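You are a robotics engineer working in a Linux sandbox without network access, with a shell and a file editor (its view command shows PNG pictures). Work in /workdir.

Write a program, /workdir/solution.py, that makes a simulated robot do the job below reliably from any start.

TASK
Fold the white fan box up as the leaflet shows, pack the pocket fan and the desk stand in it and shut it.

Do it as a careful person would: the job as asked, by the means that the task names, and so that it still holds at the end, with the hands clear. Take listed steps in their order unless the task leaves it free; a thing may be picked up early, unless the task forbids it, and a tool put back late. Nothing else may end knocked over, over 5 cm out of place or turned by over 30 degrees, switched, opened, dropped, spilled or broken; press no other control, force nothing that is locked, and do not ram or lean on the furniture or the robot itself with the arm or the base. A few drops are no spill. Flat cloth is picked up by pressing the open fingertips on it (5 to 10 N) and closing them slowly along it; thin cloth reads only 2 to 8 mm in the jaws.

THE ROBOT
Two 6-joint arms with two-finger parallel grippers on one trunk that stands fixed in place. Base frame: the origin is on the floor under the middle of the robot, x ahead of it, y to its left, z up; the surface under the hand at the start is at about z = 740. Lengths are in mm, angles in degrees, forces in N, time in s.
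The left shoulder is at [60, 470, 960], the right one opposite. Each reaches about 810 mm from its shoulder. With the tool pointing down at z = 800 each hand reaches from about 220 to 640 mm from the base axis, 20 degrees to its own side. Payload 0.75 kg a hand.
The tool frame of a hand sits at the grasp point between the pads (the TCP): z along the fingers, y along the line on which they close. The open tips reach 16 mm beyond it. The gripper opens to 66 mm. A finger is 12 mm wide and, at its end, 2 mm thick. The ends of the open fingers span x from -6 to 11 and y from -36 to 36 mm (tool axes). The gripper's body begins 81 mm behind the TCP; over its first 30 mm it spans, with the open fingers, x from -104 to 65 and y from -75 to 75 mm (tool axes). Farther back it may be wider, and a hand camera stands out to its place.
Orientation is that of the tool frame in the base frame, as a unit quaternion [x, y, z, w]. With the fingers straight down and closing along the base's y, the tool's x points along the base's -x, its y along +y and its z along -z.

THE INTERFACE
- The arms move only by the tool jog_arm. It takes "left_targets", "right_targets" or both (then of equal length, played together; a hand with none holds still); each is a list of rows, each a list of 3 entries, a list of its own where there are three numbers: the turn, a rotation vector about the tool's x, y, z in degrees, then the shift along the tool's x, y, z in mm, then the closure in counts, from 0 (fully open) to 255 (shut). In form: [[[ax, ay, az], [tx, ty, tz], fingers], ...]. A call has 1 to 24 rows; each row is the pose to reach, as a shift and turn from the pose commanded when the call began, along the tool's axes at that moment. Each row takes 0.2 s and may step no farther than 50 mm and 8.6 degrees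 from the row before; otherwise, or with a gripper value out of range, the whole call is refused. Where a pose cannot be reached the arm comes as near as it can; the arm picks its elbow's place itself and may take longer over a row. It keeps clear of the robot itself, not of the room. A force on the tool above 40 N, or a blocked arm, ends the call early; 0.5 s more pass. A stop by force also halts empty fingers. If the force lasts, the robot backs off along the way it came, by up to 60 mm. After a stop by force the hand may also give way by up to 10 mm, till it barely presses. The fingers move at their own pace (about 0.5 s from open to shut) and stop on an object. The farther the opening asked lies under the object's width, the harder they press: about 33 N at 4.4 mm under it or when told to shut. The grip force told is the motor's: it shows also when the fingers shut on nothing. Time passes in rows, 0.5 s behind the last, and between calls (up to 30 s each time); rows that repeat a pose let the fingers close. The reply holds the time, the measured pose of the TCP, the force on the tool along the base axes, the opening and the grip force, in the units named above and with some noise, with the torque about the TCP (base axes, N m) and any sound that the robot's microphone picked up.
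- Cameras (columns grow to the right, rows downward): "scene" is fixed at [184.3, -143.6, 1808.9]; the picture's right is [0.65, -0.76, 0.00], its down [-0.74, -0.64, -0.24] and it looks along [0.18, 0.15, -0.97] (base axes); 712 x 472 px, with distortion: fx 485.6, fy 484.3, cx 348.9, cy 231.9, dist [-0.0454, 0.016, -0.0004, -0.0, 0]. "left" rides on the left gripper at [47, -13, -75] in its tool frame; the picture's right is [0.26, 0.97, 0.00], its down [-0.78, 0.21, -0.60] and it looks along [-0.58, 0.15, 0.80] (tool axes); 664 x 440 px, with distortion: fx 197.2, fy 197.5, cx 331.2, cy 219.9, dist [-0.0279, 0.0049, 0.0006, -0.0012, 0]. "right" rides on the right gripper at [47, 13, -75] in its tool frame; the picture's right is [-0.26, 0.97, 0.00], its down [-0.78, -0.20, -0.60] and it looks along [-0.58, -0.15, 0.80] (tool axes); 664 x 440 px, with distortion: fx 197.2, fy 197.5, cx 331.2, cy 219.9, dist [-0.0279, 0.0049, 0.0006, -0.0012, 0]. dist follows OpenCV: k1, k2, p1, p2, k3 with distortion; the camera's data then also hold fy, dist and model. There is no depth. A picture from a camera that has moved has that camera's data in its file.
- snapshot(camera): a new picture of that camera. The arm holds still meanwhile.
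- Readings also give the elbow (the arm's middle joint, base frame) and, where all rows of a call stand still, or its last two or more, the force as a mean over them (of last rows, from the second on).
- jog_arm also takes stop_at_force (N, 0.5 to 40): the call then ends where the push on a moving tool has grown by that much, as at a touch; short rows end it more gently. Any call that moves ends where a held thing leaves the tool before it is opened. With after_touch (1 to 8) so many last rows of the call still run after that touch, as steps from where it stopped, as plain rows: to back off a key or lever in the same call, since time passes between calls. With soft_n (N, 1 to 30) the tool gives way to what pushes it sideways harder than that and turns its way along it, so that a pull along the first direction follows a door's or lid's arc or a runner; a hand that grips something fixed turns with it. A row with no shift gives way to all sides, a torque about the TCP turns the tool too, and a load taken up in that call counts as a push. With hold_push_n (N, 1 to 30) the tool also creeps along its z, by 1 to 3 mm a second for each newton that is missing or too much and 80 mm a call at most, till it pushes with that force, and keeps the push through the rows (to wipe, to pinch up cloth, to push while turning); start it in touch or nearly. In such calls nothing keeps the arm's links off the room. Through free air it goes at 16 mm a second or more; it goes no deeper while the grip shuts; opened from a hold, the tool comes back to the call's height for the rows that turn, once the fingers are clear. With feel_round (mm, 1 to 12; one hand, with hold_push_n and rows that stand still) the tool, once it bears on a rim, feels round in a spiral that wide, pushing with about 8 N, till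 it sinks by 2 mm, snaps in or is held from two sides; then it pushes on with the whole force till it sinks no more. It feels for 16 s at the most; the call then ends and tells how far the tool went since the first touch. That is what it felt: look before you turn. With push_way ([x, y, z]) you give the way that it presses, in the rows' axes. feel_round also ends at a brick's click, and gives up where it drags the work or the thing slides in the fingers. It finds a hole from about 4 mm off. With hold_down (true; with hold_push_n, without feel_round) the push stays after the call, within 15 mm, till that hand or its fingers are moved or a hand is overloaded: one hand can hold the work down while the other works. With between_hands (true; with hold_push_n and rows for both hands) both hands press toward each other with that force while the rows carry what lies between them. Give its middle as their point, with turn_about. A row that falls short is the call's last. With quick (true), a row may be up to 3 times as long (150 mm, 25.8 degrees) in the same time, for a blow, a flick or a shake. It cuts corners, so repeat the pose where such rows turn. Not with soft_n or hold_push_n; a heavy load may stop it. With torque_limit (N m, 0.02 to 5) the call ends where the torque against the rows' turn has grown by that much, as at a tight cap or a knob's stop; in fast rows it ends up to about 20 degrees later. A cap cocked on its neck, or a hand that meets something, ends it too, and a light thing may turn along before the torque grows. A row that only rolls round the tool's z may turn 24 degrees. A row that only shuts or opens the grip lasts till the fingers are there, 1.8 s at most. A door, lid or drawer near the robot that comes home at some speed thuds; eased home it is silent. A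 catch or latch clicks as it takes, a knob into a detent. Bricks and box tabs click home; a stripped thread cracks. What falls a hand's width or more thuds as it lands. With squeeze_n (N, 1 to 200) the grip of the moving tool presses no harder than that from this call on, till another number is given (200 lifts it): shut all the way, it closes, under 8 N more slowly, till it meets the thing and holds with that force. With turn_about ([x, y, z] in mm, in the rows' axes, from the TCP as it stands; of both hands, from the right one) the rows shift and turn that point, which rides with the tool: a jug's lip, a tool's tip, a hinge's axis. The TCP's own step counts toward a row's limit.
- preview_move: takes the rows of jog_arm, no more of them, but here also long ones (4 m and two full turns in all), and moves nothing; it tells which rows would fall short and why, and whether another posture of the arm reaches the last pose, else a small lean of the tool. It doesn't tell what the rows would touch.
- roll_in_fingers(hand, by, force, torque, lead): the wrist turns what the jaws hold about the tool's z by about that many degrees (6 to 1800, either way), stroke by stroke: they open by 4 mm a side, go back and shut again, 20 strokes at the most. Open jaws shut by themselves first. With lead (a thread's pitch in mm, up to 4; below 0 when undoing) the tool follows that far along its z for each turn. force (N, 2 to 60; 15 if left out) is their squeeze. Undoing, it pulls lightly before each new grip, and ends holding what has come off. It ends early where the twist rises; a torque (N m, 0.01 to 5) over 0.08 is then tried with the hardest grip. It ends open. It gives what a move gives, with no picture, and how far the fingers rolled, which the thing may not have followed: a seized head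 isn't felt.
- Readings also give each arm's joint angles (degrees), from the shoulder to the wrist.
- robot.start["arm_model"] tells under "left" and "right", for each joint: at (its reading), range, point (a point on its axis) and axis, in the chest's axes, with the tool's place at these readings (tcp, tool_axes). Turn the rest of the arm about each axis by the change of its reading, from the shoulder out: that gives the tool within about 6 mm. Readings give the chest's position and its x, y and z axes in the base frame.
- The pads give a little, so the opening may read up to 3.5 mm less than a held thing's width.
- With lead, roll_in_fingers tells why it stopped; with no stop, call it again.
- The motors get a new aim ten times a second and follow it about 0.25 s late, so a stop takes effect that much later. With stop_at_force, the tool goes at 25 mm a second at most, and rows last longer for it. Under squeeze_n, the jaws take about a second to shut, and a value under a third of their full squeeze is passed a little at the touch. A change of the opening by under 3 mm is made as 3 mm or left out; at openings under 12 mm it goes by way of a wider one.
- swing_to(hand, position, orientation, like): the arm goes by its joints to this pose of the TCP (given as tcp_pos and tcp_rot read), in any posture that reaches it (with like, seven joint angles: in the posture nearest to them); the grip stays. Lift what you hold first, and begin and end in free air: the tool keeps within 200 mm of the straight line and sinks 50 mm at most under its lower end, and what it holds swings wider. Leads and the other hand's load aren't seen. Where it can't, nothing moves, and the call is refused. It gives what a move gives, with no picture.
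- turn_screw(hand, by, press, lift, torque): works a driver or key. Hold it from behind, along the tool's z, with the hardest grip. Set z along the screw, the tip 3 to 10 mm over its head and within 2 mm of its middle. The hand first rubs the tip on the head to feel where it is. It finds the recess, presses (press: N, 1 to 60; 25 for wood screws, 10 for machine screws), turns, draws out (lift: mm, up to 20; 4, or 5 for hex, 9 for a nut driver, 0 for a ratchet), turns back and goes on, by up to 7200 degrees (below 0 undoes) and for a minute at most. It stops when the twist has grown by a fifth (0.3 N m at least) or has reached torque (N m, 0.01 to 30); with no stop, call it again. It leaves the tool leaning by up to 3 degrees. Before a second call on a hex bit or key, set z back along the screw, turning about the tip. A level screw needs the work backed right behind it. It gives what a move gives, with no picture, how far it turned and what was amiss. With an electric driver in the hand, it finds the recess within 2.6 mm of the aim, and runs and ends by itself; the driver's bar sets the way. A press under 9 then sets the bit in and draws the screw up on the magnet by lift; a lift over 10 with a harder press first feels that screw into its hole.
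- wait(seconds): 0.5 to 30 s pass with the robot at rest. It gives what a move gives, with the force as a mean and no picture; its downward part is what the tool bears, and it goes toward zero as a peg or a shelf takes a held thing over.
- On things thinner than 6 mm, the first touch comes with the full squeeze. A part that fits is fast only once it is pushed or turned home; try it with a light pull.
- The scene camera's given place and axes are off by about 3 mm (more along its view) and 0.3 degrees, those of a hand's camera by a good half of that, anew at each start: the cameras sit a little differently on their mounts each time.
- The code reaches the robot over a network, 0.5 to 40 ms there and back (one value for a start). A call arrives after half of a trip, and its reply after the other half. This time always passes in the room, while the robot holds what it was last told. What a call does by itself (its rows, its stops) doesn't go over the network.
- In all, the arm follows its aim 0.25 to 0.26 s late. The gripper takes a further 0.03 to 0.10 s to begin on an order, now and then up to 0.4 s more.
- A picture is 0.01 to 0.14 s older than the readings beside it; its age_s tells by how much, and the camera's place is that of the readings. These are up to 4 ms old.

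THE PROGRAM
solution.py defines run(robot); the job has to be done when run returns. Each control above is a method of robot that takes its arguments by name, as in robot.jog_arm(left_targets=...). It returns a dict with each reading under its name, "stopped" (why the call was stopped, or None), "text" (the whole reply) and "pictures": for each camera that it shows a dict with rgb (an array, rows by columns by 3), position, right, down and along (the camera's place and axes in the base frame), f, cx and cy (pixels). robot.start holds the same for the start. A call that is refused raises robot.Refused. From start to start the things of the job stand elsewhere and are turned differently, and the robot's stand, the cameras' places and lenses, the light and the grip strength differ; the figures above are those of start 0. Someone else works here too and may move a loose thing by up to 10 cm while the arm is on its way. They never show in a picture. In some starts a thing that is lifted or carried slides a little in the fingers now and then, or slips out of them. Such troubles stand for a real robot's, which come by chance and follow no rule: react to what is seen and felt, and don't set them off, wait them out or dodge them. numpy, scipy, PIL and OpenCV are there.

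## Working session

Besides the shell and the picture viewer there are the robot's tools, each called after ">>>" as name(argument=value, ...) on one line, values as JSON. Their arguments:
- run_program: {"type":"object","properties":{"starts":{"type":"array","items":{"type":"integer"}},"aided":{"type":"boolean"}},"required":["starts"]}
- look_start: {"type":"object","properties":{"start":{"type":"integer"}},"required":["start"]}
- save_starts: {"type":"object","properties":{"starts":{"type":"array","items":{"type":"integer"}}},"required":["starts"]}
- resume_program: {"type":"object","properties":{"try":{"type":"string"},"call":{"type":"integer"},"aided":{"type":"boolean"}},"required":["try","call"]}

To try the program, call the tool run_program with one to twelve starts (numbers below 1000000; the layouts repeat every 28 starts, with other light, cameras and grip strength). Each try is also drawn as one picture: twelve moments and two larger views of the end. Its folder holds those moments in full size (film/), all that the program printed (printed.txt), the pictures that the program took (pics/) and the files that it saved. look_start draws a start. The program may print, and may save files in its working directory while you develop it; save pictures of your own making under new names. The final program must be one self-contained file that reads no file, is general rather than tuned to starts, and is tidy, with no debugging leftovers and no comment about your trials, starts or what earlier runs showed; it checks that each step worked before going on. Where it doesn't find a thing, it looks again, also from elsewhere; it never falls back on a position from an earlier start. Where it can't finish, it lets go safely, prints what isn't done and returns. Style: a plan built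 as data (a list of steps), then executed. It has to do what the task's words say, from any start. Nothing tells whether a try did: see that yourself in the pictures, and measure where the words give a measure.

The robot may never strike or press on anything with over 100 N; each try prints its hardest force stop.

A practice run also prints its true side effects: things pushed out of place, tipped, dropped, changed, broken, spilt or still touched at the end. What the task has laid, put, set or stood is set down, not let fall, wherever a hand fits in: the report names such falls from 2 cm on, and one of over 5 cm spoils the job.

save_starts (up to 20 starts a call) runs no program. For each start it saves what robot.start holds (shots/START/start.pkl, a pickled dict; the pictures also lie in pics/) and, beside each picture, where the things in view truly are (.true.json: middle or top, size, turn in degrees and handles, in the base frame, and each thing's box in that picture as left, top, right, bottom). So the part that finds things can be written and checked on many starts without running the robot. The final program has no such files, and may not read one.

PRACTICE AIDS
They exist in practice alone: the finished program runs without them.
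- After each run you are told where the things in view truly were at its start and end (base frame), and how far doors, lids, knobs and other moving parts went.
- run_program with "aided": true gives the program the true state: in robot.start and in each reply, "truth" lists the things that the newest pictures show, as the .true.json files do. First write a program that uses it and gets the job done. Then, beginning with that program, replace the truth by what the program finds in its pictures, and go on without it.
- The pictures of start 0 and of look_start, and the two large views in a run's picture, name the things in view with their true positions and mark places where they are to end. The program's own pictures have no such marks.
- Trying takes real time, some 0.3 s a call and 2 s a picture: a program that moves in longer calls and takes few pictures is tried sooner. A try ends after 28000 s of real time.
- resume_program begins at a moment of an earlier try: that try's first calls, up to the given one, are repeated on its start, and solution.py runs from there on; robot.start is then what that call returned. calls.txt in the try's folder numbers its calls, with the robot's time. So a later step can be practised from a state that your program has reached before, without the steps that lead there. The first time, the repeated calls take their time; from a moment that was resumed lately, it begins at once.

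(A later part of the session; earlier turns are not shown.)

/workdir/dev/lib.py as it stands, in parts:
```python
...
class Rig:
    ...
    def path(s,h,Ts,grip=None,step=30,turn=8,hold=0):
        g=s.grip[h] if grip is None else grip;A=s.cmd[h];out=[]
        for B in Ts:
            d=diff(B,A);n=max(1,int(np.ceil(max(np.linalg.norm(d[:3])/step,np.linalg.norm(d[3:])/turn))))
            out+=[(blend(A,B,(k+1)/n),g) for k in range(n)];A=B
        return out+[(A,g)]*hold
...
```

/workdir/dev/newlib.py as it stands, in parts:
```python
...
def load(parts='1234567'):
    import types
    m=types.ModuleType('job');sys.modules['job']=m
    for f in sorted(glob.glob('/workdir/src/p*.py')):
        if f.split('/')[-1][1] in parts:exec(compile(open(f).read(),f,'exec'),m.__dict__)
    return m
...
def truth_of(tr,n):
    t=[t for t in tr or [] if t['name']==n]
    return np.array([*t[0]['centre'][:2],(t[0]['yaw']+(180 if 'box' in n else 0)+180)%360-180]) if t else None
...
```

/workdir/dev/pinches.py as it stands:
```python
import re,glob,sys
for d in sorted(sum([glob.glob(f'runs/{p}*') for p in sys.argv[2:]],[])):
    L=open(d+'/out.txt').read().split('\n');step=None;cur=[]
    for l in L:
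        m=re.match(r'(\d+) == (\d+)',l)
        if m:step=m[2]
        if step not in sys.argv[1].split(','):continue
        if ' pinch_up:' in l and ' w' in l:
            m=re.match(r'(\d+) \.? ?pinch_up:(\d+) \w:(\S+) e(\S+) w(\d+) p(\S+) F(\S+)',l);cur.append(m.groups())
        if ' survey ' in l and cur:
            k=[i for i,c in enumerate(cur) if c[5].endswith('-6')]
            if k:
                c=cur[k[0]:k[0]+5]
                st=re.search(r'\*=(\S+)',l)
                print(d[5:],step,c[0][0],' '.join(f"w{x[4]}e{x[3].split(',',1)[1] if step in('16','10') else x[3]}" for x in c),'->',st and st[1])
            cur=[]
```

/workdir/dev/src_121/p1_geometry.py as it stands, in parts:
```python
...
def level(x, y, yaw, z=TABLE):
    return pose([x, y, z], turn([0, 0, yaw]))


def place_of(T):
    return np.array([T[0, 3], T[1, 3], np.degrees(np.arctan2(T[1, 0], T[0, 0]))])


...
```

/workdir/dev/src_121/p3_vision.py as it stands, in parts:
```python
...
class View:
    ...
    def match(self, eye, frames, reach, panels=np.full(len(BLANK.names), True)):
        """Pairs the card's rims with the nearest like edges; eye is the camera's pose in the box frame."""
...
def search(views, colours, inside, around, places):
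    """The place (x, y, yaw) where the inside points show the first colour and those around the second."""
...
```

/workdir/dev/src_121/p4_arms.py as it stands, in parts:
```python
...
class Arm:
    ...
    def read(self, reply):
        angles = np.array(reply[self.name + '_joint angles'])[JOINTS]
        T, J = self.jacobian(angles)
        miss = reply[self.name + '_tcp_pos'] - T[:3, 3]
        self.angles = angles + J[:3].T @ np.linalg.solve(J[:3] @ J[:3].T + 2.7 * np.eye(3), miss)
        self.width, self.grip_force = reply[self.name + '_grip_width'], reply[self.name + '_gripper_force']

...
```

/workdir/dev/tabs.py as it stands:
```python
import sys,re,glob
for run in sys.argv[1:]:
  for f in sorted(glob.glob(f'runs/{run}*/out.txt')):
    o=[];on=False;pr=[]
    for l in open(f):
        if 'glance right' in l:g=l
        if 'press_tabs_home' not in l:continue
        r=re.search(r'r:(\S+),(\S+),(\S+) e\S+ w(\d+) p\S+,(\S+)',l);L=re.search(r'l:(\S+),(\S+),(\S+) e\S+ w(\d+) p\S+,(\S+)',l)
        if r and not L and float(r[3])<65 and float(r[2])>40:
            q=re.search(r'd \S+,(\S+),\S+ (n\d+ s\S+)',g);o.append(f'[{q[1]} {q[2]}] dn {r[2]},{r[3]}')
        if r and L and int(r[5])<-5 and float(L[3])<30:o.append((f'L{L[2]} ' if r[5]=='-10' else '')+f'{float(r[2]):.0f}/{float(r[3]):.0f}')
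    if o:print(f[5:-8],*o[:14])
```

>>> run_program(starts=[215,216,217,218,219,220,221,222,223], aided=true)

```text
start 215: the program ran to its end; ended at 1086 s after 709 calls; force stops 0; side effects: none; picture: runs/123_start215/film.png
truly, at the start (base frame, mm): white fan box middle [420.0, -33.0, 741.0], turned 166.0 degrees; pocket fan middle [429.0, 339.0, 751.0], turned -102.0 degrees; white fan box inside top [420.0, -35.0, 743.0], turned 166.0 degrees; desk stand middle [355.0, -409.0, 748.0], turned -20.0 degrees; white fan box right front ear middle [293.0, 91.0, 741.0], turned to -0.0 degrees (shut 90.0, open 0.0); white fan box wall top middle [449.0, 84.0, 741.0], turned to -0.0 degrees (shut 90.0, open 0.0); white fan box inner wall middle [456.0, 112.0, 741.0], turned to -0.0 degrees (shut 90.0, open 0.0); white fan box front wall middle [442.0, 55.0, 741.0], turned to -0.0 degrees (shut 90.0, open 0.0); white fan box lid middle [378.0, -205.0, 741.0], turned to -0.0 degrees (shut 90.0, open 0.0); white fan box right side middle [272.0, 3.0, 741.0], turned to 0.0 degrees (shut 90.0, open 0.0); white fan box lid flap middle [359.0, -283.0, 741.0], turned to -0.0 degrees (shut 90.0, open 0.0); white fan box back wall middle [399.0, -122.0, 741.0], turned to -0.0 degrees (shut 90.0, open 0.0); white fan box right lid wing middle [240.0, -174.0, 741.0], turned to 0.0 degrees (shut 90.0, open 0.0); white fan box left lid wing middle [515.0, -241.0, 741.0], turned to 0.0 degrees (shut 90.0, open 0.0); white fan box right back ear middle [250.0, -84.0, 741.0], turned to 0.0 degrees (shut 90.0, open 0.0); white fan box left back ear middle [547.0, -157.0, 741.0], turned to 0.0 degrees (shut 90.0, open 0.0)
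truly, at the end (base frame, mm): white fan box middle [405.0, 31.0, 741.0], turned -170.0 degrees; white fan box wall top middle [394.0, 91.0, 795.0], turned to 90.4 degrees (shut 90.0, open 0.0); white fan box front wall middle [394.0, 95.0, 768.0], turned to 89.5 degrees (shut 90.0, open 0.0); white fan box inner wall middle [395.0, 88.0, 768.0], turned to 88.8 degrees (shut 90.0, open 0.0); white fan box lid flap middle [396.0, 83.0, 766.0], turned to 84.4 degrees (shut 90.0, open 0.0); white fan box right back ear middle [320.0, -46.0, 768.0], turned to 89.5 degrees (shut 90.0, open 0.0); white fan box lid middle [406.0, 24.0, 791.0], turned to 95.4 degrees (shut 90.0, open 0.0); white fan box right side middle [280.0, 9.0, 768.0], turned to 89.8 degrees (shut 90.0, open 0.0); white fan box right lid wing middle [288.0, 5.0, 772.0], turned to 96.6 degrees (shut 90.0, open 0.0); white fan box back wall middle [416.0, -33.0, 768.0], turned to 87.8 degrees (shut 90.0, open 0.0)
truly, parts that move: white fan box right front ear turns from 90 (shut) to 0 (open) degrees: -0 at the start, -60.8 to 153.3 on the way, 89.6 at the end; white fan box wall top turns from 90 (shut) to 0 (open) degrees: -0 at the start, -1 to 94 on the way, 90.4 at the end; white fan box inner wall turns from 90 (shut) to 0 (open) degrees: -0 at the start, -0 to 129.7 on the way, 88.8 at the end; white fan box front wall turns from 90 (shut) to 0 (open) degrees: -0 at the start, -0.1 to 90.6 on the way, 89.5 at the end; white fan box lid turns from 90 (shut) to 0 (open) degrees: -0 at the start, -0.9 to 95.4 on the way, 95.4 at the end; white fan box right side turns from 90 (shut) to 0 (open) degrees: 0 at the start, 0 to 155.4 on the way, 89.8 at the end; white fan box lid flap turns from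 90 (shut) to 0 (open) degrees: -0 at the start, -0 to 117.4 on the way, 84.4 at the end; white fan box back wall turns from 90 (shut) to 0 (open) degrees: -0 at the start, -0.1 to 90.6 on the way, 87.8 at the end

start 216: the program ran to its end; ended at 990 s after 648 calls; force stops 0; side effects: none; picture: runs/123_start216/film.png
truly, at the start (base frame, mm): white fan box middle [460.0, 92.0, 741.0], turned 178.0 degrees; pocket fan middle [526.0, 389.0, 751.0], turned -54.0 degrees; white fan box inside top [460.0, 91.0, 743.0], turned 178.0 degrees; desk stand middle [445.0, -369.0, 748.0], turned -51.0 degrees; white fan box right lid wing middle [312.0, -81.0, 741.0], turned to 0.0 degrees (shut 90.0, open 0.0); white fan box right front ear middle [311.0, 188.0, 741.0], turned to -0.0 degrees (shut 90.0, open 0.0); white fan box right back ear middle [304.0, 8.0, 741.0], turned to 0.0 degrees (shut 90.0, open 0.0); white fan box lid middle [453.0, -84.0, 741.0], turned to -0.0 degrees (shut 90.0, open 0.0); white fan box wall top middle [465.0, 213.0, 741.0], turned to -0.0 degrees (shut 90.0, open 0.0); white fan box inner wall middle [466.0, 242.0, 741.0], turned to -0.0 degrees (shut 90.0, open 0.0); white fan box front wall middle [464.0, 183.0, 741.0], turned to -0.0 degrees (shut 90.0, open 0.0); white fan box lid flap middle [450.0, -165.0, 741.0], turned to -0.0 degrees (shut 90.0, open 0.0); white fan box right side middle [307.0, 98.0, 741.0], turned to 0.0 degrees (shut 90.0, open 0.0); white fan box back wall middle [457.0, 2.0, 741.0], turned to -0.0 degrees (shut 90.0, open 0.0); white fan box left lid wing middle [595.0, -92.0, 741.0], turned to 0.0 degrees (shut 90.0, open 0.0); white fan box left front ear middle [616.0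, 177.0, 741.0], turned to -0.0 degrees (shut 90.0, open 0.0)
truly, at the end (base frame, mm): white fan box middle [396.0, 27.0, 741.0], turned -170.0 degrees; white fan box inside top [396.0, 25.0, 743.0], turned -170.0 degrees; white fan box wall top middle [385.0, 87.0, 795.0], turned to 89.7 degrees (shut 90.0, open 0.0); white fan box front wall middle [384.0, 90.0, 768.0], turned to 89.5 degrees (shut 90.0, open 0.0); white fan box inner wall middle [386.0, 83.0, 769.0], turned to 89.6 degrees (shut 90.0, open 0.0); white fan box lid flap middle [386.0, 79.0, 766.0], turned to 84.3 degrees (shut 90.0, open 0.0); white fan box right back ear middle [310.0, -50.0, 768.0], turned to 89.5 degrees (shut 90.0, open 0.0); white fan box lid middle [397.0, 20.0, 791.0], turned to 95.4 degrees (shut 90.0, open 0.0); white fan box back wall middle [407.0, -37.0, 768.0], turned to 87.8 degrees (shut 90.0, open 0.0); white fan box right side middle [271.0, 5.0, 768.0], turned to 89.8 degrees (shut 90.0, open 0.0); white fan box right lid wing middle [278.0, 1.0, 772.0], turned to 96.4 degrees (shut 90.0, open 0.0)
truly, parts that move: white fan box right lid wing turns from 90 (shut) to 0 (open) degrees: 0 at the start, 0 to 170.6 on the way, 96.4 at the end; white fan box right front ear turns from 90 (shut) to 0 (open) degrees: -0 at the start, -24.7 to 150.7 on the way, 89.6 at the end; white fan box right back ear turns from 90 (shut) to 0 (open) degrees: 0 at the start, -24.6 to 160 on the way, 89.5 at the end; white fan box lid turns from 90 (shut) to 0 (open) degrees: -0 at the start, -0.3 to 95.4 on the way, 95.4 at the end; white fan box wall top turns from 90 (shut) to 0 (open) degrees: -0 at the start, -0.5 to 94.1 on the way, 89.7 at the end; white fan box inner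 wall turns from 90 (shut) to 0 (open) degrees: -0 at the start, -0 to 134.3 on the way, 89.6 at the end; white fan box front wall turns from 90 (shut) to 0 (open) degrees: -0 at the start, -0.1 to 90.6 on the way, 89.5 at the end; white fan box lid flap turns from 90 (shut) to 0 (open) degrees: -0 at the start, -0 to 116.5 on the way, 84.3 at the end

start 217: the program ran to its end; ended at 1041 s after 674 calls; force stops 0; side effects: none; picture: runs/123_start217/film.png
truly, at the start (base frame, mm): white fan box middle [393.0, 94.0, 741.0], turned -178.0 degrees; pocket fan middle [329.0, 394.0, 751.0], turned 43.0 degrees; white fan box inside top [393.0, 93.0, 743.0], turned -178.0 degrees; desk stand middle [471.0, -259.0, 748.0], turned -125.0 degrees; white fan box lid middle [399.0, -82.0, 741.0], turned to -0.0 degrees (shut 90.0, open 0.0); white fan box back wall middle [396.0, 4.0, 741.0], turned to -0.0 degrees (shut 90.0, open 0.0); white fan box right lid wing middle [258.0, -90.0, 741.0], turned to 0.0 degrees (shut 90.0, open 0.0); white fan box lid flap middle [402.0, -163.0, 741.0], turned to -0.0 degrees (shut 90.0, open 0.0); white fan box right back ear middle [243.0, -1.0, 741.0], turned to 0.0 degrees (shut 90.0, open 0.0); white fan box inner wall middle [388.0, 244.0, 741.0], turned to -0.0 degrees (shut 90.0, open 0.0); white fan box wall top middle [389.0, 215.0, 741.0], turned to -0.0 degrees (shut 90.0, open 0.0); white fan box front wall middle [390.0, 185.0, 741.0], turned to -0.0 degrees (shut 90.0, open 0.0); white fan box right side middle [240.0, 89.0, 741.0], turned to 0.0 degrees (shut 90.0, open 0.0); white fan box right front ear middle [237.0, 179.0, 741.0], turned to -0.0 degrees (shut 90.0, open 0.0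); white fan box left lid wing middle [541.0, -80.0, 741.0], turned to 0.0 degrees (shut 90.0, open 0.0); white fan box left back ear middle [549.0, 9.0, 741.0], turned to 0.0 degrees (shut 90.0, open 0.0)
truly, at the end (base frame, mm): white fan box middle [398.0, 34.0, 741.0], turned -171.0 degrees; white fan box wall top middle [388.0, 94.0, 795.0], turned to 90.0 degrees (shut 90.0, open 0.0); white fan box front wall middle [388.0, 98.0, 768.0], turned to 89.5 degrees (shut 90.0, open 0.0); white fan box inner wall middle [389.0, 91.0, 769.0], turned to 89.3 degrees (shut 90.0, open 0.0); white fan box lid flap middle [390.0, 86.0, 766.0], turned to 84.3 degrees (shut 90.0, open 0.0); white fan box right back ear middle [311.0, -41.0, 768.0], turned to 89.5 degrees (shut 90.0, open 0.0); white fan box lid middle [399.0, 27.0, 791.0], turned to 95.4 degrees (shut 90.0, open 0.0); white fan box back wall middle [408.0, -30.0, 768.0], turned to 87.8 degrees (shut 90.0, open 0.0); white fan box right side middle [273.0, 14.0, 768.0], turned to 89.8 degrees (shut 90.0, open 0.0); white fan box right lid wing middle [280.0, 10.0, 772.0], turned to 95.1 degrees (shut 90.0, open 0.0)
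truly, parts that move: white fan box lid turns from 90 (shut) to 0 (open) degrees: -0 at the start, -0.4 to 95.4 on the way, 95.4 at the end; white fan box back wall turns from 90 (shut) to 0 (open) degrees: -0 at the start, -0.1 to 90.5 on the way, 87.8 at the end; white fan box right lid wing turns from 90 (shut) to 0 (open) degrees: 0 at the start, 0 to 170.3 on the way, 95.1 at the end; white fan box lid flap turns from 90 (shut) to 0 (open) degrees: -0 at the start, -0 to 116.8 on the way, 84.3 at the end; white fan box right back ear turns from 90 (shut) to 0 (open) degrees: 0 at the start, -22.7 to 159.6 on the way, 89.5 at the end; white fan box inner wall turns from 90 (shut) to 0 (open) degrees: -0 at the start, -0 to 130 on the way, 89.3 at the end; white fan box wall top turns from 90 (shut) to 0 (open) degrees: -0 at the start, -0 to 93.9 on the way, 90 at the end; white fan box front wall turns from 90 (shut) to 0 (open) degrees: -0 at the start, -0.1 to 90.6 on the way, 89.5 at the end

start 218: the program ran to its end; ended at 1054 s after 705 calls; force stops 0; side effects: none; picture: runs/123_start218/film.png
truly, at the start (base frame, mm): white fan box middle [445.0, 54.0, 741.0], turned 167.0 degrees; pocket fan middle [448.0, 418.0, 751.0], turned 18.0 degrees; white fan box inside top [445.0, 53.0, 743.0], turned 167.0 degrees; desk stand middle [614.0, -263.0, 748.0], turned 168.0 degrees; white fan box inner wall middle [479.0, 201.0, 741.0], turned to -0.0 degrees (shut 90.0, open 0.0); white fan box wall top middle [472.0, 172.0, 741.0], turned to -0.0 degrees (shut 90.0, open 0.0); white fan box front wall middle [465.0, 143.0, 741.0], turned to -0.0 degrees (shut 90.0, open 0.0); white fan box right front ear middle [316.0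, 176.0, 741.0], turned to -0.0 degrees (shut 90.0, open 0.0); white fan box left front ear middle [614.0, 108.0, 741.0], turned to -0.0 degrees (shut 90.0, open 0.0); white fan box right side middle [296.0, 88.0, 741.0], turned to 0.0 degrees (shut 90.0, open 0.0); white fan box left side middle [595.0, 21.0, 741.0], turned to 0.0 degrees (shut 90.0, open 0.0); white fan box back wall middle [425.0, -34.0, 741.0], turned to -0.0 degrees (shut 90.0, open 0.0); white fan box right back ear middle [276.0, 1.0, 741.0], turned to 0.0 degrees (shut 90.0, open 0.0)
truly, at the end (base frame, mm): white fan box middle [409.0, 42.0, 741.0], turned -168.0 degrees; white fan box wall top middle [397.0, 101.0, 795.0], turned to 90.2 degrees (shut 90.0, open 0.0); white fan box front wall middle [396.0, 105.0, 768.0], turned to 89.5 degrees (shut 90.0, open 0.0); white fan box inner wall middle [397.0, 98.0, 768.0], turned to 89.0 degrees (shut 90.0, open 0.0); white fan box lid flap middle [398.0, 93.0, 766.0], turned to 84.3 degrees (shut 90.0, open 0.0); white fan box lid middle [410.0, 35.0, 791.0], turned to 95.4 degrees (shut 90.0, open 0.0); white fan box right back ear middle [326.0, -38.0, 768.0], turned to 89.5 degrees (shut 90.0, open 0.0); white fan box right side middle [285.0, 16.0, 768.0], turned to 90.2 degrees (shut 90.0, open 0.0); white fan box right lid wing middle [293.0, 12.0, 772.0], turned to 96.2 degrees (shut 90.0, open 0.0)
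truly, parts that move: white fan box inner wall turns from 90 (shut) to 0 (open) degrees: -0 at the start, -0 to 137.3 on the way, 89 at the end; white fan box wall top turns from 90 (shut) to 0 (open) degrees: -0 at the start, -0.7 to 94.8 on the way, 90.2 at the end; white fan box front wall turns from 90 (shut) to 0 (open) degrees: -0 at the start, -0.1 to 90.7 on the way, 89.5 at the end; white fan box right front ear turns from 90 (shut) to 0 (open) degrees: -0 at the start, -53 to 153.2 on the way, 89.6 at the end; white fan box left front ear turns from 90 (shut) to 0 (open) degrees: -0 at the start, -27.9 to 157.4 on the way, 89.6 at the end; white fan box right side turns from 90 (shut) to 0 (open) degrees: 0 at the start, 0 to 153.1 on the way, 90.2 at the end; white fan box left side turns from 90 (shut) to 0 (open) degrees: 0 at the start, 0 to 146.9 on the way, 90.1 at the end; white fan box back wall turns from 90 (shut) to 0 (open) degrees: -0 at the start, -0.2 to 90.6 on the way, 87.8 at the end

start 219: the program ran to its end; ended at 1075 s after 680 calls; force stops 0; side effects: none; picture: runs/123_start219/film.png
truly, at the start (base frame, mm): white fan box middle [365.0, 71.0, 741.0], turned 161.0 degrees; pocket fan middle [458.0, 481.0, 751.0], turned 44.0 degrees; white fan box inside top [365.0, 69.0, 743.0], turned 161.0 degrees; desk stand middle [254.0, -334.0, 748.0], turned -101.0 degrees; white fan box inner wall middle [415.0, 212.0, 741.0], turned to -0.0 degrees (shut 90.0, open 0.0); white fan box lid middle [307.0, -95.0, 741.0], turned to -0.0 degrees (shut 90.0, open 0.0); white fan box back wall middle [335.0, -15.0, 741.0], turned to -0.0 degrees (shut 90.0, open 0.0); white fan box wall top middle [405.0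, 185.0, 741.0], turned to -0.0 degrees (shut 90.0, open 0.0); white fan box front wall middle [396.0, 157.0, 741.0], turned to -0.0 degrees (shut 90.0, open 0.0); white fan box lid flap middle [280.0, -172.0, 741.0], turned to -0.0 degrees (shut 90.0, open 0.0); white fan box left lid wing middle [440.0, -145.0, 741.0], turned to 0.0 degrees (shut 90.0, open 0.0); white fan box left back ear middle [480.0, -65.0, 741.0], turned to 0.0 degrees (shut 90.0, open 0.0); white fan box right front ear middle [251.0, 206.0, 741.0], turned to -0.0 degrees (shut 90.0, open 0.0); white fan box right lid wing middle [173.0, -51.0, 741.0], turned to 0.0 degrees (shut 90.0, open 0.0); white fan box right back ear middle [191.0, 37.0, 741.0], turned to 0.0 degrees (shut 90.0, open 0.0); white fan box left side middle [510.0, 20.0, 741.0], turned to 0.0 degrees (shut 90.0, open 0.0)
truly, at the end (base frame, mm): white fan box middle [389.0, 27.0, 741.0], turned -169.0 degrees; white fan box wall top middle [378.0, 87.0, 795.0], turned to 88.1 degrees (shut 90.0, open 0.0); white fan box front wall middle [377.0, 90.0, 768.0], turned to 89.5 degrees (shut 90.0, open 0.0); white fan box inner wall middle [378.0, 83.0, 769.0], turned to 91.1 degrees (shut 90.0, open 0.0); white fan box lid flap middle [379.0, 79.0, 766.0], turned to 84.4 degrees (shut 90.0, open 0.0); white fan box right back ear middle [305.0, -51.0, 768.0], turned to 89.5 degrees (shut 90.0, open 0.0); white fan box back wall middle [401.0, -37.0, 768.0], turned to 87.8 degrees (shut 90.0, open 0.0); white fan box lid middle [391.0, 20.0, 791.0], turned to 95.4 degrees (shut 90.0, open 0.0)
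truly, parts that move: white fan box inner wall turns from 90 (shut) to 0 (open) degrees: -0 at the start, -0 to 127.3 on the way, 91.1 at the end; white fan box lid turns from 90 (shut) to 0 (open) degrees: -0 at the start, -0.1 to 95.4 on the way, 95.4 at the end; white fan box back wall turns from 90 (shut) to 0 (open) degrees: -0 at the start, -0.2 to 90.5 on the way, 87.8 at the end; white fan box wall top turns from 90 (shut) to 0 (open) degrees: -0 at the start, -0.1 to 91.6 on the way, 88.1 at the end; white fan box front wall turns from 90 (shut) to 0 (open) degrees: -0 at the start, -0.1 to 90.6 on the way, 89.5 at the end; white fan box lid flap turns from 90 (shut) to 0 (open) degrees: -0 at the start, -0 to 116.7 on the way, 84.4 at the end; white fan box left lid wing turns from 90 (shut) to 0 (open) degrees: 0 at the start, 0 to 172 on the way, 98.9 at the end; white fan box left back ear turns from 90 (shut) to 0 (open) degrees: 0 at the start, -28.1 to 159.1 on the way, 89.5 at the end

start 220: the program ran to its end; ended at 1057 s after 691 calls; force stops 0; side effects: none; picture: runs/123_start220/film.png
truly, at the start (base frame, mm): white fan box middle [372.0, 142.0, 741.0], turned 178.0 degrees; pocket fan middle [439.0, 398.0, 751.0], turned 20.0 degrees; white fan box inside top [372.0, 141.0, 743.0], turned 178.0 degrees; desk stand middle [363.0, -226.0, 748.0], turned -158.0 degrees; white fan box inner wall middle [378.0, 292.0, 741.0], turned to -0.0 degrees (shut 90.0, open 0.0); white fan box wall top middle [377.0, 263.0, 741.0], turned to -0.0 degrees (shut 90.0, open 0.0); white fan box front wall middle [376.0, 233.0, 741.0], turned to -0.0 degrees (shut 90.0, open 0.0); white fan box left front ear middle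 [528.0, 226.0, 741.0], turned to -0.0 degrees (shut 90.0, open 0.0); white fan box right front ear middle [223.0, 238.0, 741.0], turned to -0.0 degrees (shut 90.0, open 0.0); white fan box right lid wing middle [223.0, -31.0, 741.0], turned to 0.0 degrees (shut 90.0, open 0.0); white fan box lid middle [365.0, -34.0, 741.0], turned to -0.0 degrees (shut 90.0, open 0.0); white fan box lid flap middle [362.0, -115.0, 741.0], turned to -0.0 degrees (shut 90.0, open 0.0); white fan box left side middle [525.0, 136.0, 741.0], turned to 0.0 degrees (shut 90.0, open 0.0); white fan box back wall middle [368.0, 52.0, 741.0], turned to -0.0 degrees (shut 90.0, open 0.0); white fan box right back ear middle [215.0, 59.0, 741.0], turned to 0.0 degrees (shut 90.0, open 0.0); white fan box right side middle [219.0, 149.0, 741.0], turned to 0.0 degrees (shut 90.0, open 0.0)
truly, at the end (base frame, mm): white fan box middle [407.0, 29.0, 741.0], turned -170.0 degrees; white fan box wall top middle [396.0, 89.0, 795.0], turned to 87.9 degrees (shut 90.0, open 0.0); white fan box front wall middle [396.0, 92.0, 768.0], turned to 89.5 degrees (shut 90.0, open 0.0); white fan box inner wall middle [397.0, 85.0, 769.0], turned to 91.3 degrees (shut 90.0, open 0.0); white fan box lid flap middle [398.0, 81.0, 766.0], turned to 84.4 degrees (shut 90.0, open 0.0); white fan box right back ear middle [321.0, -48.0, 768.0], turned to 89.5 degrees (shut 90.0, open 0.0); white fan box back wall middle [417.0, -35.0, 768.0], turned to 87.8 degrees (shut 90.0, open 0.0); white fan box lid middle [408.0, 22.0, 791.0], turned to 95.4 degrees (shut 90.0, open 0.0)
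truly, parts that move: white fan box inner wall turns from 90 (shut) to 0 (open) degrees: -0 at the start, -0 to 127.3 on the way, 91.3 at the end; white fan box wall top turns from 90 (shut) to 0 (open) degrees: -0 at the start, -0 to 94.1 on the way, 87.9 at the end; white fan box front wall turns from 90 (shut) to 0 (open) degrees: -0 at the start, -0.1 to 90.6 on the way, 89.5 at the end; white fan box left front ear turns from 90 (shut) to 0 (open) degrees: -0 at the start, -27.9 to 153.1 on the way, 89.6 at the end; white fan box right front ear turns from 90 (shut) to 0 (open) degrees: -0 at the start, -23.8 to 148.9 on the way, 89.6 at the end; white fan box right lid wing turns from 90 (shut) to 0 (open) degrees: 0 at the start, 0 to 170.5 on the way, 97.1 at the end; white fan box lid turns from 90 (shut) to 0 (open) degrees: -0 at the start, -0.1 to 95.4 on the way, 95.4 at the end; white fan box lid flap turns from 90 (shut) to 0 (open) degrees: -0 at the start, -0 to 117.2 on the way, 84.4 at the end

start 221: the program ran to its end; ended at 1115 s after 746 calls; force stops 0; side effects: none; picture: runs/123_start221/film.png
truly, at the start (base frame, mm): white fan box middle [361.0, 31.0, 741.0], turned -151.0 degrees; pocket fan middle [391.0, 262.0, 751.0], turned -177.0 degrees; white fan box inside top [362.0, 29.0, 743.0], turned -151.0 degrees; desk stand middle [436.0, -385.0, 748.0], turned -117.0 degrees; white fan box right lid wing middle [326.0, -195.0, 741.0], turned to 0.0 degrees (shut 90.0, open 0.0); white fan box right back ear middle [272.0, -123.0, 741.0], turned to 0.0 degrees (shut 90.0, open 0.0); white fan box front wall middle [317.0, 110.0, 741.0], turned to -0.0 degrees (shut 90.0, open 0.0); white fan box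 wall top middle [302.0, 136.0, 741.0], turned to -0.0 degrees (shut 90.0, open 0.0); white fan box inner wall middle [287.0, 161.0, 741.0], turned to -0.0 degrees (shut 90.0, open 0.0); white fan box right front ear middle [184.0, 34.0, 741.0], turned to -0.0 degrees (shut 90.0, open 0.0); white fan box right side middle [228.0, -44.0, 741.0], turned to 0.0 degrees (shut 90.0, open 0.0); white fan box lid middle [448.0, -123.0, 741.0], turned to -0.0 degrees (shut 90.0, open 0.0); white fan box back wall middle [406.0, -48.0, 741.0], turned to -0.0 degrees (shut 90.0, open 0.0); white fan box lid flap middle [488.0, -193.0, 741.0], turned to -0.0 degrees (shut 90.0, open 0.0); white fan box left front ear middle [450.0, 184.0, 741.0], turned to -0.0 degrees (shut 90.0, open 0.0); white fan box left side middle [495.0, 106.0, 741.0], turned to 0.0 degrees (shut 90.0, open 0.0)
truly, at the end (base frame, mm): white fan box middle [398.0, 26.0, 741.0], turned -171.0 degrees; white fan box wall top middle [388.0, 87.0, 795.0], turned to 89.1 degrees (shut 90.0, open 0.0); white fan box front wall middle [387.0, 90.0, 768.0], turned to 89.5 degrees (shut 90.0, open 0.0); white fan box inner wall middle [389.0, 83.0, 769.0], turned to 90.1 degrees (shut 90.0, open 0.0); white fan box right back ear middle [312.0, -50.0, 768.0], turned to 89.5 degrees (shut 90.0, open 0.0); white fan box back wall middle [409.0, -38.0, 768.0], turned to 87.8 degrees (shut 90.0, open 0.0); white fan box lid middle [399.0, 19.0, 791.0], turned to 95.4 degrees (shut 90.0, open 0.0)
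truly, parts that move: white fan box right lid wing turns from 90 (shut) to 0 (open) degrees: 0 at the start, 0 to 171.3 on the way, 97 at the end; white fan box right back ear turns from 90 (shut) to 0 (open) degrees: 0 at the start, -24.3 to 162 on the way, 89.5 at the end; white fan box front wall turns from 90 (shut) to 0 (open) degrees: -0 at the start, -0.1 to 90.7 on the way, 89.5 at the end; white fan box wall top turns from 90 (shut) to 0 (open) degrees: -0 at the start, -0.1 to 93 on the way, 89.1 at the end; white fan box inner wall turns from 90 (shut) to 0 (open) degrees: -0 at the start, -0 to 134.6 on the way, 90.1 at the end; white fan box right front ear turns from 90 (shut) to 0 (open) degrees: -0 at the start, -24.4 to 152.6 on the way, 89.6 at the end; white fan box right side turns from 90 (shut) to 0 (open) degrees: 0 at the start, 0 to 145 on the way, 89.8 at the end; white fan box lid turns from 90 (shut) to 0 (open) degrees: -0 at the start, -2.9 to 95.4 on the way, 95.4 at the end

start 222: the program ran to its end; ended at 1036 s after 690 calls; force stops 0; side effects: none; picture: runs/123_start222/film.png
truly, at the start (base frame, mm): white fan box middle [351.0, 115.0, 741.0], turned 172.0 degrees; pocket fan middle [359.0, 373.0, 751.0], turned 18.0 degrees; white fan box inside top [351.0, 113.0, 743.0], turned 172.0 degrees; desk stand middle [255.0, -240.0, 748.0], turned 155.0 degrees; white fan box inner wall middle [373.0, 263.0, 741.0], turned to -0.0 degrees (shut 90.0, open 0.0); white fan box wall top middle [369.0, 234.0, 741.0], turned to -0.0 degrees (shut 90.0, open 0.0); white fan box front wall middle [364.0, 205.0, 741.0], turned to -0.0 degrees (shut 90.0, open 0.0); white fan box right front ear middle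 [213.0, 226.0, 741.0], turned to -0.0 degrees (shut 90.0, open 0.0); white fan box lid middle [325.0, -60.0, 741.0], turned to -0.0 degrees (shut 90.0, open 0.0); white fan box back wall middle [337.0, 25.0, 741.0], turned to -0.0 degrees (shut 90.0, open 0.0); white fan box right lid wing middle [184.0, -42.0, 741.0], turned to 0.0 degrees (shut 90.0, open 0.0); white fan box right back ear middle [186.0, 48.0, 741.0], turned to 0.0 degrees (shut 90.0, open 0.0); white fan box lid flap middle [313.0, -140.0, 741.0], turned to -0.0 degrees (shut 90.0, open 0.0); white fan box left front ear middle [516.0, 181.0, 741.0], turned to -0.0 degrees (shut 90.0, open 0.0); white fan box right side middle [199.0, 137.0, 741.0], turned to 0.0 degrees (shut 90.0, open 0.0); white fan box left lid wing middle [464.0, -83.0, 741.0], turned to 0.0 degrees (shut 90.0, open 0.0)
truly, at the end (base frame, mm): white fan box middle [408.0, 31.0, 741.0], turned -170.0 degrees; white fan box inside top [409.0, 30.0, 743.0], turned -170.0 degrees; white fan box wall top middle [398.0, 91.0, 795.0], turned to 90.1 degrees (shut 90.0, open 0.0); white fan box front wall middle [397.0, 95.0, 768.0], turned to 89.5 degrees (shut 90.0, open 0.0); white fan box inner wall middle [398.0, 88.0, 769.0], turned to 89.1 degrees (shut 90.0, open 0.0); white fan box lid flap middle [399.0, 83.0, 766.0], turned to 84.3 degrees (shut 90.0, open 0.0); white fan box right back ear middle [323.0, -45.0, 768.0], turned to 89.5 degrees (shut 90.0, open 0.0); white fan box lid middle [409.0, 24.0, 791.0], turned to 95.4 degrees (shut 90.0, open 0.0); white fan box back wall middle [419.0, -33.0, 768.0], turned to 87.8 degrees (shut 90.0, open 0.0); white fan box right side middle [283.0, 10.0, 768.0], turned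 to 89.8 degrees (shut 90.0, open 0.0); white fan box right lid wing middle [291.0, 6.0, 772.0], turned to 95.7 degrees (shut 90.0, open 0.0)
truly, parts that move: white fan box inner wall turns from 90 (shut) to 0 (open) degrees: -0 at the start, -0 to 131.7 on the way, 89.1 at the end; white fan box wall top turns from 90 (shut) to 0 (open) degrees: -0 at the start, -0 to 94.1 on the way, 90.1 at the end; white fan box front wall turns from 90 (shut) to 0 (open) degrees: -0 at the start, -0.1 to 90.6 on the way, 89.5 at the end; white fan box right front ear turns from 90 (shut) to 0 (open) degrees: -0 at the start, -23.5 to 151.3 on the way, 89.6 at the end; white fan box lid turns from 90 (shut) to 0 (open) degrees: -0 at the start, -0.1 to 95.4 on the way, 95.4 at the end; white fan box back wall turns from 90 (shut) to 0 (open) degrees: -0 at the start, -0.1 to 90.5 on the way, 87.8 at the end; white fan box right lid wing turns from 90 (shut) to 0 (open) degrees: 0 at the start, 0 to 168.8 on the way, 95.7 at the end; white fan box right back ear turns from 90 (shut) to 0 (open) degrees: 0 at the start, -23.5 to 158.2 on the way, 89.5 at the end

start 223: the program ran to its end; ended at 1062 s after 699 calls; force stops 0; side effects: none; picture: runs/123_start223/film.png
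truly, at the start (base frame, mm): white fan box middle [391.0, -27.0, 741.0], turned -161.0 degrees; pocket fan middle [373.0, 242.0, 751.0], turned 13.0 degrees; white fan box inside top [391.0, -28.0, 743.0], turned -161.0 degrees; desk stand middle [337.0, -467.0, 748.0], turned 166.0 degrees; white fan box lid middle [449.0, -193.0, 741.0], turned to -0.0 degrees (shut 90.0, open 0.0); white fan box right lid wing middle [316.0, -243.0, 741.0], turned to 0.0 degrees (shut 90.0, open 0.0); white fan box back wall middle [421.0, -112.0, 741.0], turned to -0.0 degrees (shut 90.0, open 0.0); white fan box right back ear middle [276.0, -162.0, 741.0], turned to 0.0 degrees (shut 90.0, open 0.0); white fan box inner wall middle [341.0, 115.0, 741.0], turned to -0.0 degrees (shut 90.0, open 0.0); white fan box wall top middle [351.0, 87.0, 741.0], turned to -0.0 degrees (shut 90.0, open 0.0); white fan box front wall middle [361.0, 59.0, 741.0], turned to -0.0 degrees (shut 90.0, open 0.0); white fan box lid flap middle [475.0, -270.0, 741.0], turned to -0.0 degrees (shut 90.0, open 0.0); white fan box right side middle [246.0, -77.0, 741.0], turned to 0.0 degrees (shut 90.0, open 0.0); white fan box right front ear middle [217.0, 8.0, 741.0], turned to -0.0 degrees (shut 90.0, open 0.0); white fan box left front ear middle [505.0, 109.0, 741.0], turned to -0.0 degrees (shut 90.0, open 0.0); white fan box left lid wing middle [583.0, -149.0, 741.0], turned to 0.0 degrees (shut 90.0, open 0.0)
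truly, at the end (base frame, mm): white fan box middle [394.0, 28.0, 741.0], turned -171.0 degrees; white fan box wall top middle [385.0, 89.0, 795.0], turned to 90.2 degrees (shut 90.0, open 0.0); white fan box front wall middle [384.0, 92.0, 768.0], turned to 89.5 degrees (shut 90.0, open 0.0); white fan box inner wall middle [385.0, 85.0, 769.0], turned to 89.0 degrees (shut 90.0, open 0.0); white fan box right back ear middle [308.0, -47.0, 768.0], turned to 89.5 degrees (shut 90.0, open 0.0); white fan box back wall middle [405.0, -36.0, 768.0], turned to 87.8 degrees (shut 90.0, open 0.0); white fan box lid middle [396.0, 22.0, 791.0], turned to 95.4 degrees (shut 90.0, open 0.0); white fan box right side middle [270.0, 8.0, 768.0], turned to 89.8 degrees (shut 90.0, open 0.0); white fan box right lid wing middle [277.0, 4.0, 772.0], turned to 96.2 degrees (shut 90.0, open 0.0)
truly, parts that move: white fan box lid turns from 90 (shut) to 0 (open) degrees: -0 at the start, -0.1 to 95.4 on the way, 95.4 at the end; white fan box right lid wing turns from 90 (shut) to 0 (open) degrees: 0 at the start, 0 to 168.4 on the way, 96.2 at the end; white fan box back wall turns from 90 (shut) to 0 (open) degrees: -0 at the start, -0.2 to 90.5 on the way, 87.8 at the end; white fan box right back ear turns from 90 (shut) to 0 (open) degrees: 0 at the start, -25.4 to 159.7 on the way, 89.5 at the end; white fan box inner wall turns from 90 (shut) to 0 (open) degrees: -0 at the start, -0 to 133.5 on the way, 89 at the end; white fan box wall top turns from 90 (shut) to 0 (open) degrees: -0 at the start, -0 to 94 on the way, 90.2 at the end; white fan box front wall turns from 90 (shut) to 0 (open) degrees: -0 at the start, -0.1 to 90.6 on the way, 89.5 at the end; white fan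 box lid flap turns from 90 (shut) to 0 (open) degrees: -0 at the start, -0 to 116.2 on the way, 84.3 at the end
```

```bash
cd /workdir; dev/s 123 | cut -c1-220; for s in 2 3 10 14 15 16; do echo "step $s"; python3 dev/pinches.py $s 123 2>&1 | awk '{print $1, $NF}' | tr '\n' ';' | sed 's/123_start//g'; echo; done; python3 dev/tabs.py 122 123 | cut -c1-250; cat > dev/maxf.py <<'E'
import re,glob,sys,numpy as np
for d in sorted(sum([glob.glob(f'runs/{p}*') for p in sys.argv[1:]],[])):
    best=[]
    for l in open(d+'/out.txt'):
        for m in re.finditer(r' F(\S+)',l):
            try:v=np.linalg.norm([float(x) for x in m[1].split(',')])
            except ValueError:continue
            best.append((v,l.split()[2]))
    best.sort(reverse=True);print(d[5:],*[f'{v:.0f}:{w}' for v,w in best[:4]])
E
python3 dev/maxf.py 122 123
```

```text
## 123_start215 DONE 0@0 1@39 2@43 3@96 4@193 5@222 6@240 7@258 8@276 9@291 10@291 11@346 12@369 13@391 14@439 15@476 16@525 17@570 18@599 19@637 20@658
   [3] 134 !! trouble pinch_up:127 stopped in row 5 (left hand): the held thing left the tool; the commanded pose is now the measured one
## 123_start216 DONE 0@0 1@39 2@43 3@96 4@148 5@179 6@198 7@217 8@236 9@251 10@266 11@302 12@325 13@347 14@395 15@429 16@477 17@521 18@550 19@576 20@597
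## 123_start217 DONE 0@0 1@39 2@60 3@116 4@169 5@198 6@216 7@235 8@253 9@268 10@283 11@325 12@348 13@370 14@418 15@454 16@500 17@546 18@574 19@602 20@623
   [10] 299 !! trouble pinch_up:127 stopped in row 7 (left hand): the held thing left the tool; the commanded pose is now the measured one
## 123_start218 DONE 0@0 1@39 2@61 3@115 4@199 5@229 6@247 7@266 8@285 9@300 10@300 11@340 12@363 13@385 14@446 15@481 16@529 17@576 18@605 19@633 20@654
## 123_start219 DONE 0@0 1@39 2@43 3@96 4@150 5@180 6@198 7@216 8@234 9@249 10@249 11@291 12@314 13@336 14@384 15@418 16@467 17@547 18@576 19@608 20@629
   [10] 267 !! trouble pinch_up:127 stopped in row 7 (left hand): the held thing left the tool; the commanded pose is now the measured one
## 123_start220 DONE 0@0 1@39 2@59 3@112 4@166 5@196 6@214 7@233 8@252 9@267 10@282 11@327 12@350 13@372 14@421 15@469 16@517 17@563 18@592 19@619 20@640
   [10] 301 !! trouble pinch_up:127 stopped in row 7 (left hand): the held thing left the tool; the commanded pose is now the measured one
## 123_start221 DONE 0@0 1@39 2@69 3@143 4@196 5@225 6@245 7@264 8@297 9@312 10@327 11@363 12@386 13@408 14@455 15@491 16@539 17@617 18@645 19@674 20@695
## 123_start222 DONE 0@0 1@39 2@70 3@126 4@180 5@210 6@228 7@247 8@266 9@281 10@296 11@340 12@363 13@385 14@433 15@469 16@517 17@562 18@590 19@618 20@639
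   [10] 315 !! trouble pinch_up:127 stopped in row 7 (left hand): the held thing left the tool; the commanded pose is now the measured one
## 123_start223 DONE 0@0 1@39 2@61 3@123 4@178 5@209 6@227 7@247 8@265 9@280 10@295 11@332 12@355 13@377 14@438 15@475 16@521 17@568 18@597 19@627 20@648
step 2
215 15/14;216 15/15;217 13/13;218 14/12;219 14/13;220 16/14;221 14/14;222 16/14;223 15/14;
step 3
215 14/14;216 15/14;217 14/14;218 17/14;219 15/15;220 15/14;221 15/14;222 13/14;223 13/14;
step 10
215 4/4;215 19/21;216 17/18;217 17/18;218 16/19;219 16/18;220 17/18;221 17/19;222 17/18;223 15/18;
step 14
215 17/17;216 17/17;217 17/17;218 16/17;219 17/17;220 12/12;221 16/17;222 17/17;223 17/17;
step 15
215 17/18;216 18/18;217 17/17;218 19/18;219 17/17;220 19/17;221 19/18;222 17/17;223 18/18;
step 16
215 14/16;216 15/16;217 14/16;218 14/16;219 15/16;220 15/16;221 14/16;222 15/16;223 17/16;
122_start206 [1.8 n85 s0.79] dn 54.9,64.4 [1.8 n85 s0.79] dn 56.2,61.2 L60.0 57/59 57/59 56/58 56/57 56/56
122_start207 [1.5 n64 s0.59] dn 56.0,64.8 [1.5 n64 s0.59] dn 56.6,61.0 L60.5 56/58 56/57 55/57 55/56
122_start208 [4.2 n79 s0.75] dn 56.3,60.4 L57.8 57/60 57/60 56/58 55/58
122_start209 [0.5 n59 s0.56] dn 56.4,64.8 [0.5 n59 s0.56] dn 57.0,64.9 [0.5 n59 s0.56] dn 55.8,59.7 L61.1 56/57 56/56 55/56 55/54
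122_start210 [2.3 n80 s0.75] dn 55.0,62.5 [2.3 n80 s0.75] dn 53.9,62.6 [2.3 n80 s0.75] dn 57.3,60.3 L59.1 57/59 57/58 56/57 56/56
122_start211 [3.6 n78 s0.74] dn 55.2,61.1 L58.2 56/59 56/58 55/58 55/57
122_start212 [-0.7 n64 s0.62] dn 57.5,59.3 L61.7 57/56 57/56 56/56 56/55 56/55 55/54
122_start213 [1.4 n56 s0.62] dn 55.1,63.9 [1.4 n56 s0.62] dn 57.2,59.7 L60.5 57/56 57/56 57/56 57/55 56/55 56/55 56/54 L61.4 56/55 [2.4 n52 s0.63] dn 57.6,63.4 L58.9 56/58 56/56 55/56
122_start214 [0.7 n67 s0.66] dn 56.3,62.9 [0.7 n67 s0.66] dn 56.4,61.0 L60.3 55/57 55/57 54/56 54/55
123_start215 [-1.3 n69 s0.64] dn 55.8,62.0 [-1.3 n69 s0.64] dn 57.3,63.3 [-1.3 n69 s0.64] dn 57.6,64.9 [-1.3 n69 s0.64] dn 56.8,58.5 L62.9 58/57 58/57 57/56 56/55
123_start216 [3.4 n76 s0.75] dn 54.5,64.6 [3.4 n76 s0.75] dn 56.8,61.9 L58.0 58/60 57/60 56/59 56/58
123_start217 [0.1 n63 s0.59] dn 56.1,59.1 L61.5 57/58 57/58 56/57 56/56
123_start218 [0.4 n71 s0.82] dn 54.6,63.7 [0.4 n71 s0.82] dn 56.0,57.5 L59.9 55/54 55/54 31/4 L60.6 36/11 [2.7 n62 s0.65] dn 56.2,63.1 [2.7 n62 s0.65] dn 60.0,60.0 L61.8 61/59 61/59 60/57
123_start219 [2.8 n68 s0.60] dn 54.4,62.3 [2.8 n68 s0.60] dn 54.6,62.5 [2.8 n68 s0.60] dn 56.8,60.9 L57.9 57/59 56/58 56/57 56/57
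123_start220 [1.9 n53 s0.54] dn 53.8,63.5 [1.9 n53 s0.54] dn 55.5,64.5 [1.9 n53 s0.54] dn 57.6,60.8 L61.2 58/58 58/57 58/56 57/56 57/55
123_start221 [4.8 n70 s0.71] dn 54.8,60.7 L56.4 55/59 55/58 53/57
123_start222 [1.3 n51 s0.50] dn 56.1,59.3 L60.2 55/57 55/57 54/56 54/55
123_start223 [4.6 n70 s0.66] dn 57.3,62.6 L53.7 57/57 57/57 57/57 58/57 58/57 58/57 58/57 L53.6 57/57 [3.7 n58 s0.76] dn 54.3,62.5 L58.5 55/61 55/60 54/59 54/58
122_start206 32:press_tabs_home:418 30:pinch_up:124 29:pinch_up:122 29:pinch_up:124
122_start207 33:pinch_up:124 32:pinch_up:122 31:press_tabs_home:418 31:press_tabs_home:435
122_start208 35:roll_front:378 33:press_tabs_home:418 33:press_tabs_home:435 32:press_tabs_home:435
122_start209 35:pinch_up:124 32:press_tabs_home:435 31:press_tabs_home:435 31:pinch_up:122
122_start210 33:pinch_up:124 33:pinch_up:122 33:press_tabs_home:435 32:hold:12
122_start211 32:pinch_up:124 32:press_tabs_home:418 31:pinch_up:124 30:pinch_up:122
122_start212 35:pinch_up:124 35:pinch_up:122 34:pinch_up:124 33:pinch_up:122
122_start213 33:press_tabs_home:435 33:pinch_up:124 33:press_tabs_home:418 32:hold:12
122_start214 31:press_tabs_home:418 31:press_tabs_home:435 30:pinch_up:125 29:hold:12
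123_start215 33:press_tabs_home:435 31:pinch_up:125 31:pinch_up:124 31:pinch_up:124
123_start216 34:press_tabs_home:435 34:pinch_up:124 33:press_tabs_home:435 33:press_tabs_home:418
123_start217 31:press_tabs_home:418 31:pinch_up:124 30:press_tabs_home:435 30:hold:12
123_start218 36:pinch_up:124 34:pinch_up:122 34:press_tabs_home:435 34:press_tabs_home:435
123_start219 35:pinch_up:124 34:pinch_up:122 34:pinch_up:124 33:pinch_up:124
123_start220 33:press_tabs_home:435 33:pinch_up:124 33:pinch_up:122 33:press_tabs_home:435
123_start221 35:pinch_up:124 35:press_tabs_home:435 34:pinch_up:122 34:press_tabs_home:435
123_start222 34:pinch_up:124 32:pinch_up:122 32:press_tabs_home:418 31:press_tabs_home:435
123_start223 34:press_tabs_home:418 33:press_tabs_home:418 33:press_tabs_home:435 32:press_tabs_home:418
```

```bash
cd /workdir; cat > dev/moved.py <<'E'
import re,glob,sys,numpy as np
for d in sorted(sum([glob.glob(f'runs/{p}*') for p in sys.argv[1:]],[])):
    try:L=open(d+'/out.txt').read().split('\n')
    except OSError:continue
    last={};ev=[];step=None
    for l in L:
        m=re.match(r'(\d+) == (\d+)',l)
        if m:step=m[2]
        if ' . ' not in l:continue
        w=l.split()[2].split(':')[0]
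        for n,c in re.findall(r'(fan|stand)@\[([^\]]+)\]',l):
            c=np.array(c.split(),float)
            if n in last and np.abs(c-last[n]).max()>12 and w not in('make_room','put_in','set_down','drag') and c[2]<760 and last[n][2]<760 and int(step)<19:ev.append(f'{n}:{l.split()[0]}:{w}:{(c-last[n])[:2]}')
            last[n]=c
        m=re.search(r'\| (-?\d+),(-?\d+),',l)
        if m:
            c=np.array([m[1],m[2]],float)
            if 'box' in last and np.abs(c-last['box']).max()>12 and w not in('slide','drag'):ev.append(f"box:{l.split()[0]}:{w}:{c-last['box']}")
            last['box']=c
    if ev:print(d[5:],*ev)
E
python3 dev/moved.py 10 11 12 | cut -c1-250 | tail -50; grep -il "slid\|slipp" runs/1[12]*/printed.txt runs/1[12]*/*.txt 2>/dev/null | head; ls runs/123_start215
```

```text
103_start6 fan:565:take:[-57.  55.]
104_start15 fan:45:still_there:[21. 57.] fan:47:take:[12. 35.]
104_start18 stand:45:still_there:[-61.  12.] stand:47:take:[-31.   7.]
104_start19 fan:599:still_there:[-14. -58.] fan:601:look_again:[ -4. -18.]
117_start56 stand:571:still_there:[37. 29.]
119_start197 fan:581:still_there:[89. 38.]
123_start215 stand:604:still_there:[ 21. -31.]
123_start221 fan:46:still_there:[45. 43.]
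123_start222 stand:49:still_there:[41. 27.]
runs/110_start24/out.txt
runs/110_start25/out.txt
runs/110_start26/out.txt
runs/110_start27/out.txt
runs/117_start122/out.txt
runs/117_start130/out.txt
runs/117_start134/out.txt
runs/117_start138/out.txt
runs/117_start56/out.txt
runs/117_start58/out.txt
calls.txt
film
film.png
out.txt
pics
printed.txt
program.py
shots
solution.py
state0.pkl
state1.pkl
state10.pkl
state11.pkl
state12.pkl
state13.pkl
state14.pkl
state15.pkl
state16.pkl
state17.pkl
state18.pkl
state19.pkl
state2.pkl
state20.pkl
state21.pkl
state3.pkl
state4.pkl
state5.pkl
state6.pkl
state7.pkl
state8.pkl
state9.pkl
```

```bash
cd /workdir; cat > dev/packed.py <<'E'
import sys,glob,pickle,numpy as np
sys.path.insert(0,'dev')
import newlib;m=newlib.load()
for d in sorted(sum([glob.glob(f'runs/{p}*') for p in sys.argv[1:]],[])):
    try:st=pickle.load(open(d+'/state19.pkl','rb'))
    except OSError:continue
    tr=list(st['truth'].values());B=m.level(*newlib.truth_of(tr,'white fan box'))
    f=m.place_of(m.inv(B)@m.level(*newlib.truth_of(tr,'pocket fan')));s=m.place_of(m.inv(B)@m.level(*newlib.truth_of(tr,'desk stand')))
    print(d[5:],'fan',f.round(),'z',st['truth']['pocket fan']['centre'][2],st['truth']['pocket fan']['tilt'],'stand',s[:2].round(),'z',st['truth']['desk stand']['centre'][2],st['truth']['desk stand']['tilt'])
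E
ulimit -v 2500000; python3 dev/packed.py 117 119 122 123
```

```text
117_start122 fan [-12. -19. -13.] z 754.0 0 stand [45. 19.] z 751.0 0
117_start130 fan [-12. -16. -12.] z 754.0 0 stand [47. 19.] z 751.0 0
117_start138 fan [-17. -18. -12.] z 754.0 0 stand [46. 15.] z 751.0 0
117_start56 fan [-11. -16. -11.] z 754.0 0 stand [45. 16.] z 751.0 0
117_start58 fan [  20.  -20. -168.] z 754.0 0 stand [-47.  18.] z 751.0 0
119_start196 fan [-13. -18. -12.] z 754.0 0 stand [42. 18.] z 751.0 0
119_start197 fan [  16.  -17. -167.] z 754.0 0 stand [-48.  22.] z 751.0 0
119_start198 fan [  19.  -22. -168.] z 754.0 0 stand [-47.  17.] z 751.0 0
119_start199 fan [-13. -18. -13.] z 754.0 0 stand [43. 19.] z 751.0 0
119_start200 fan [  17.  -18. -166.] z 754.0 0 stand [-45.  22.] z 751.0 0
119_start201 fan [  16.  -17. -168.] z 754.0 0 stand [-47.  25.] z 751.0 0
119_start202 fan [-13. -15. -13.] z 754.0 0 stand [41. 21.] z 751.0 0
119_start203 fan [-12. -17. -12.] z 754.0 0 stand [43. 19.] z 751.0 0
119_start204 fan [  17.  -21. -168.] z 754.0 0 stand [-44.  19.] z 751.0 0
119_start205 fan [-18. -19. -13.] z 754.0 0 stand [45. 17.] z 751.0 0
122_start206 fan [-15. -16. -13.] z 754.0 0 stand [45. 22.] z 751.0 0
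122_start207 fan [-12. -18. -15.] z 754.0 0 stand [45. 13.] z 751.0 0
122_start208 fan [  18.  -20. -168.] z 754.0 0 stand [-46.  26.] z 751.0 0
122_start209 fan [  13.  -22. -169.] z 754.0 0 stand [-45.  19.] z 751.0 0
122_start210 fan [-14. -13. -14.] z 754.0 0 stand [42. 24.] z 751.0 0
122_start211 fan [  19.  -18. -167.] z 754.0 0 stand [-43.  16.] z 751.0 0
122_start212 fan [-11. -14. -15.] z 754.0 0 stand [43. 13.] z 751.0 0
122_start213 fan [-12. -21. -13.] z 754.0 0 stand [48. 14.] z 751.0 0
122_start214 fan [-15. -15. -12.] z 754.0 0 stand [43. 23.] z 751.0 0
123_start215 fan [-15. -20. -14.] z 754.0 0 stand [43. 20.] z 751.0 0
123_start216 fan [-13. -18. -12.] z 754.0 0 stand [44. 15.] z 751.0 0
123_start217 fan [-14. -18. -12.] z 754.0 0 stand [42. 21.] z 751.0 0
123_start218 fan [-14. -13. -13.] z 754.0 0 stand [42. 22.] z 751.0 0
123_start219 fan [-16. -16. -12.] z 754.0 0 stand [46. 20.] z 751.0 0
123_start220 fan [-10. -17. -14.] z 754.0 0 stand [44. 17.] z 751.0 0
123_start221 fan [  15.  -17. -166.] z 754.0 0 stand [-47.  21.] z 751.0 0
123_start222 fan [-12. -19. -12.] z 754.0 0 stand [48. 17.] z 751.0 0
123_start223 fan [-13. -19. -13.] z 754.0 0 stand [43. 21.] z 751.0 0
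```

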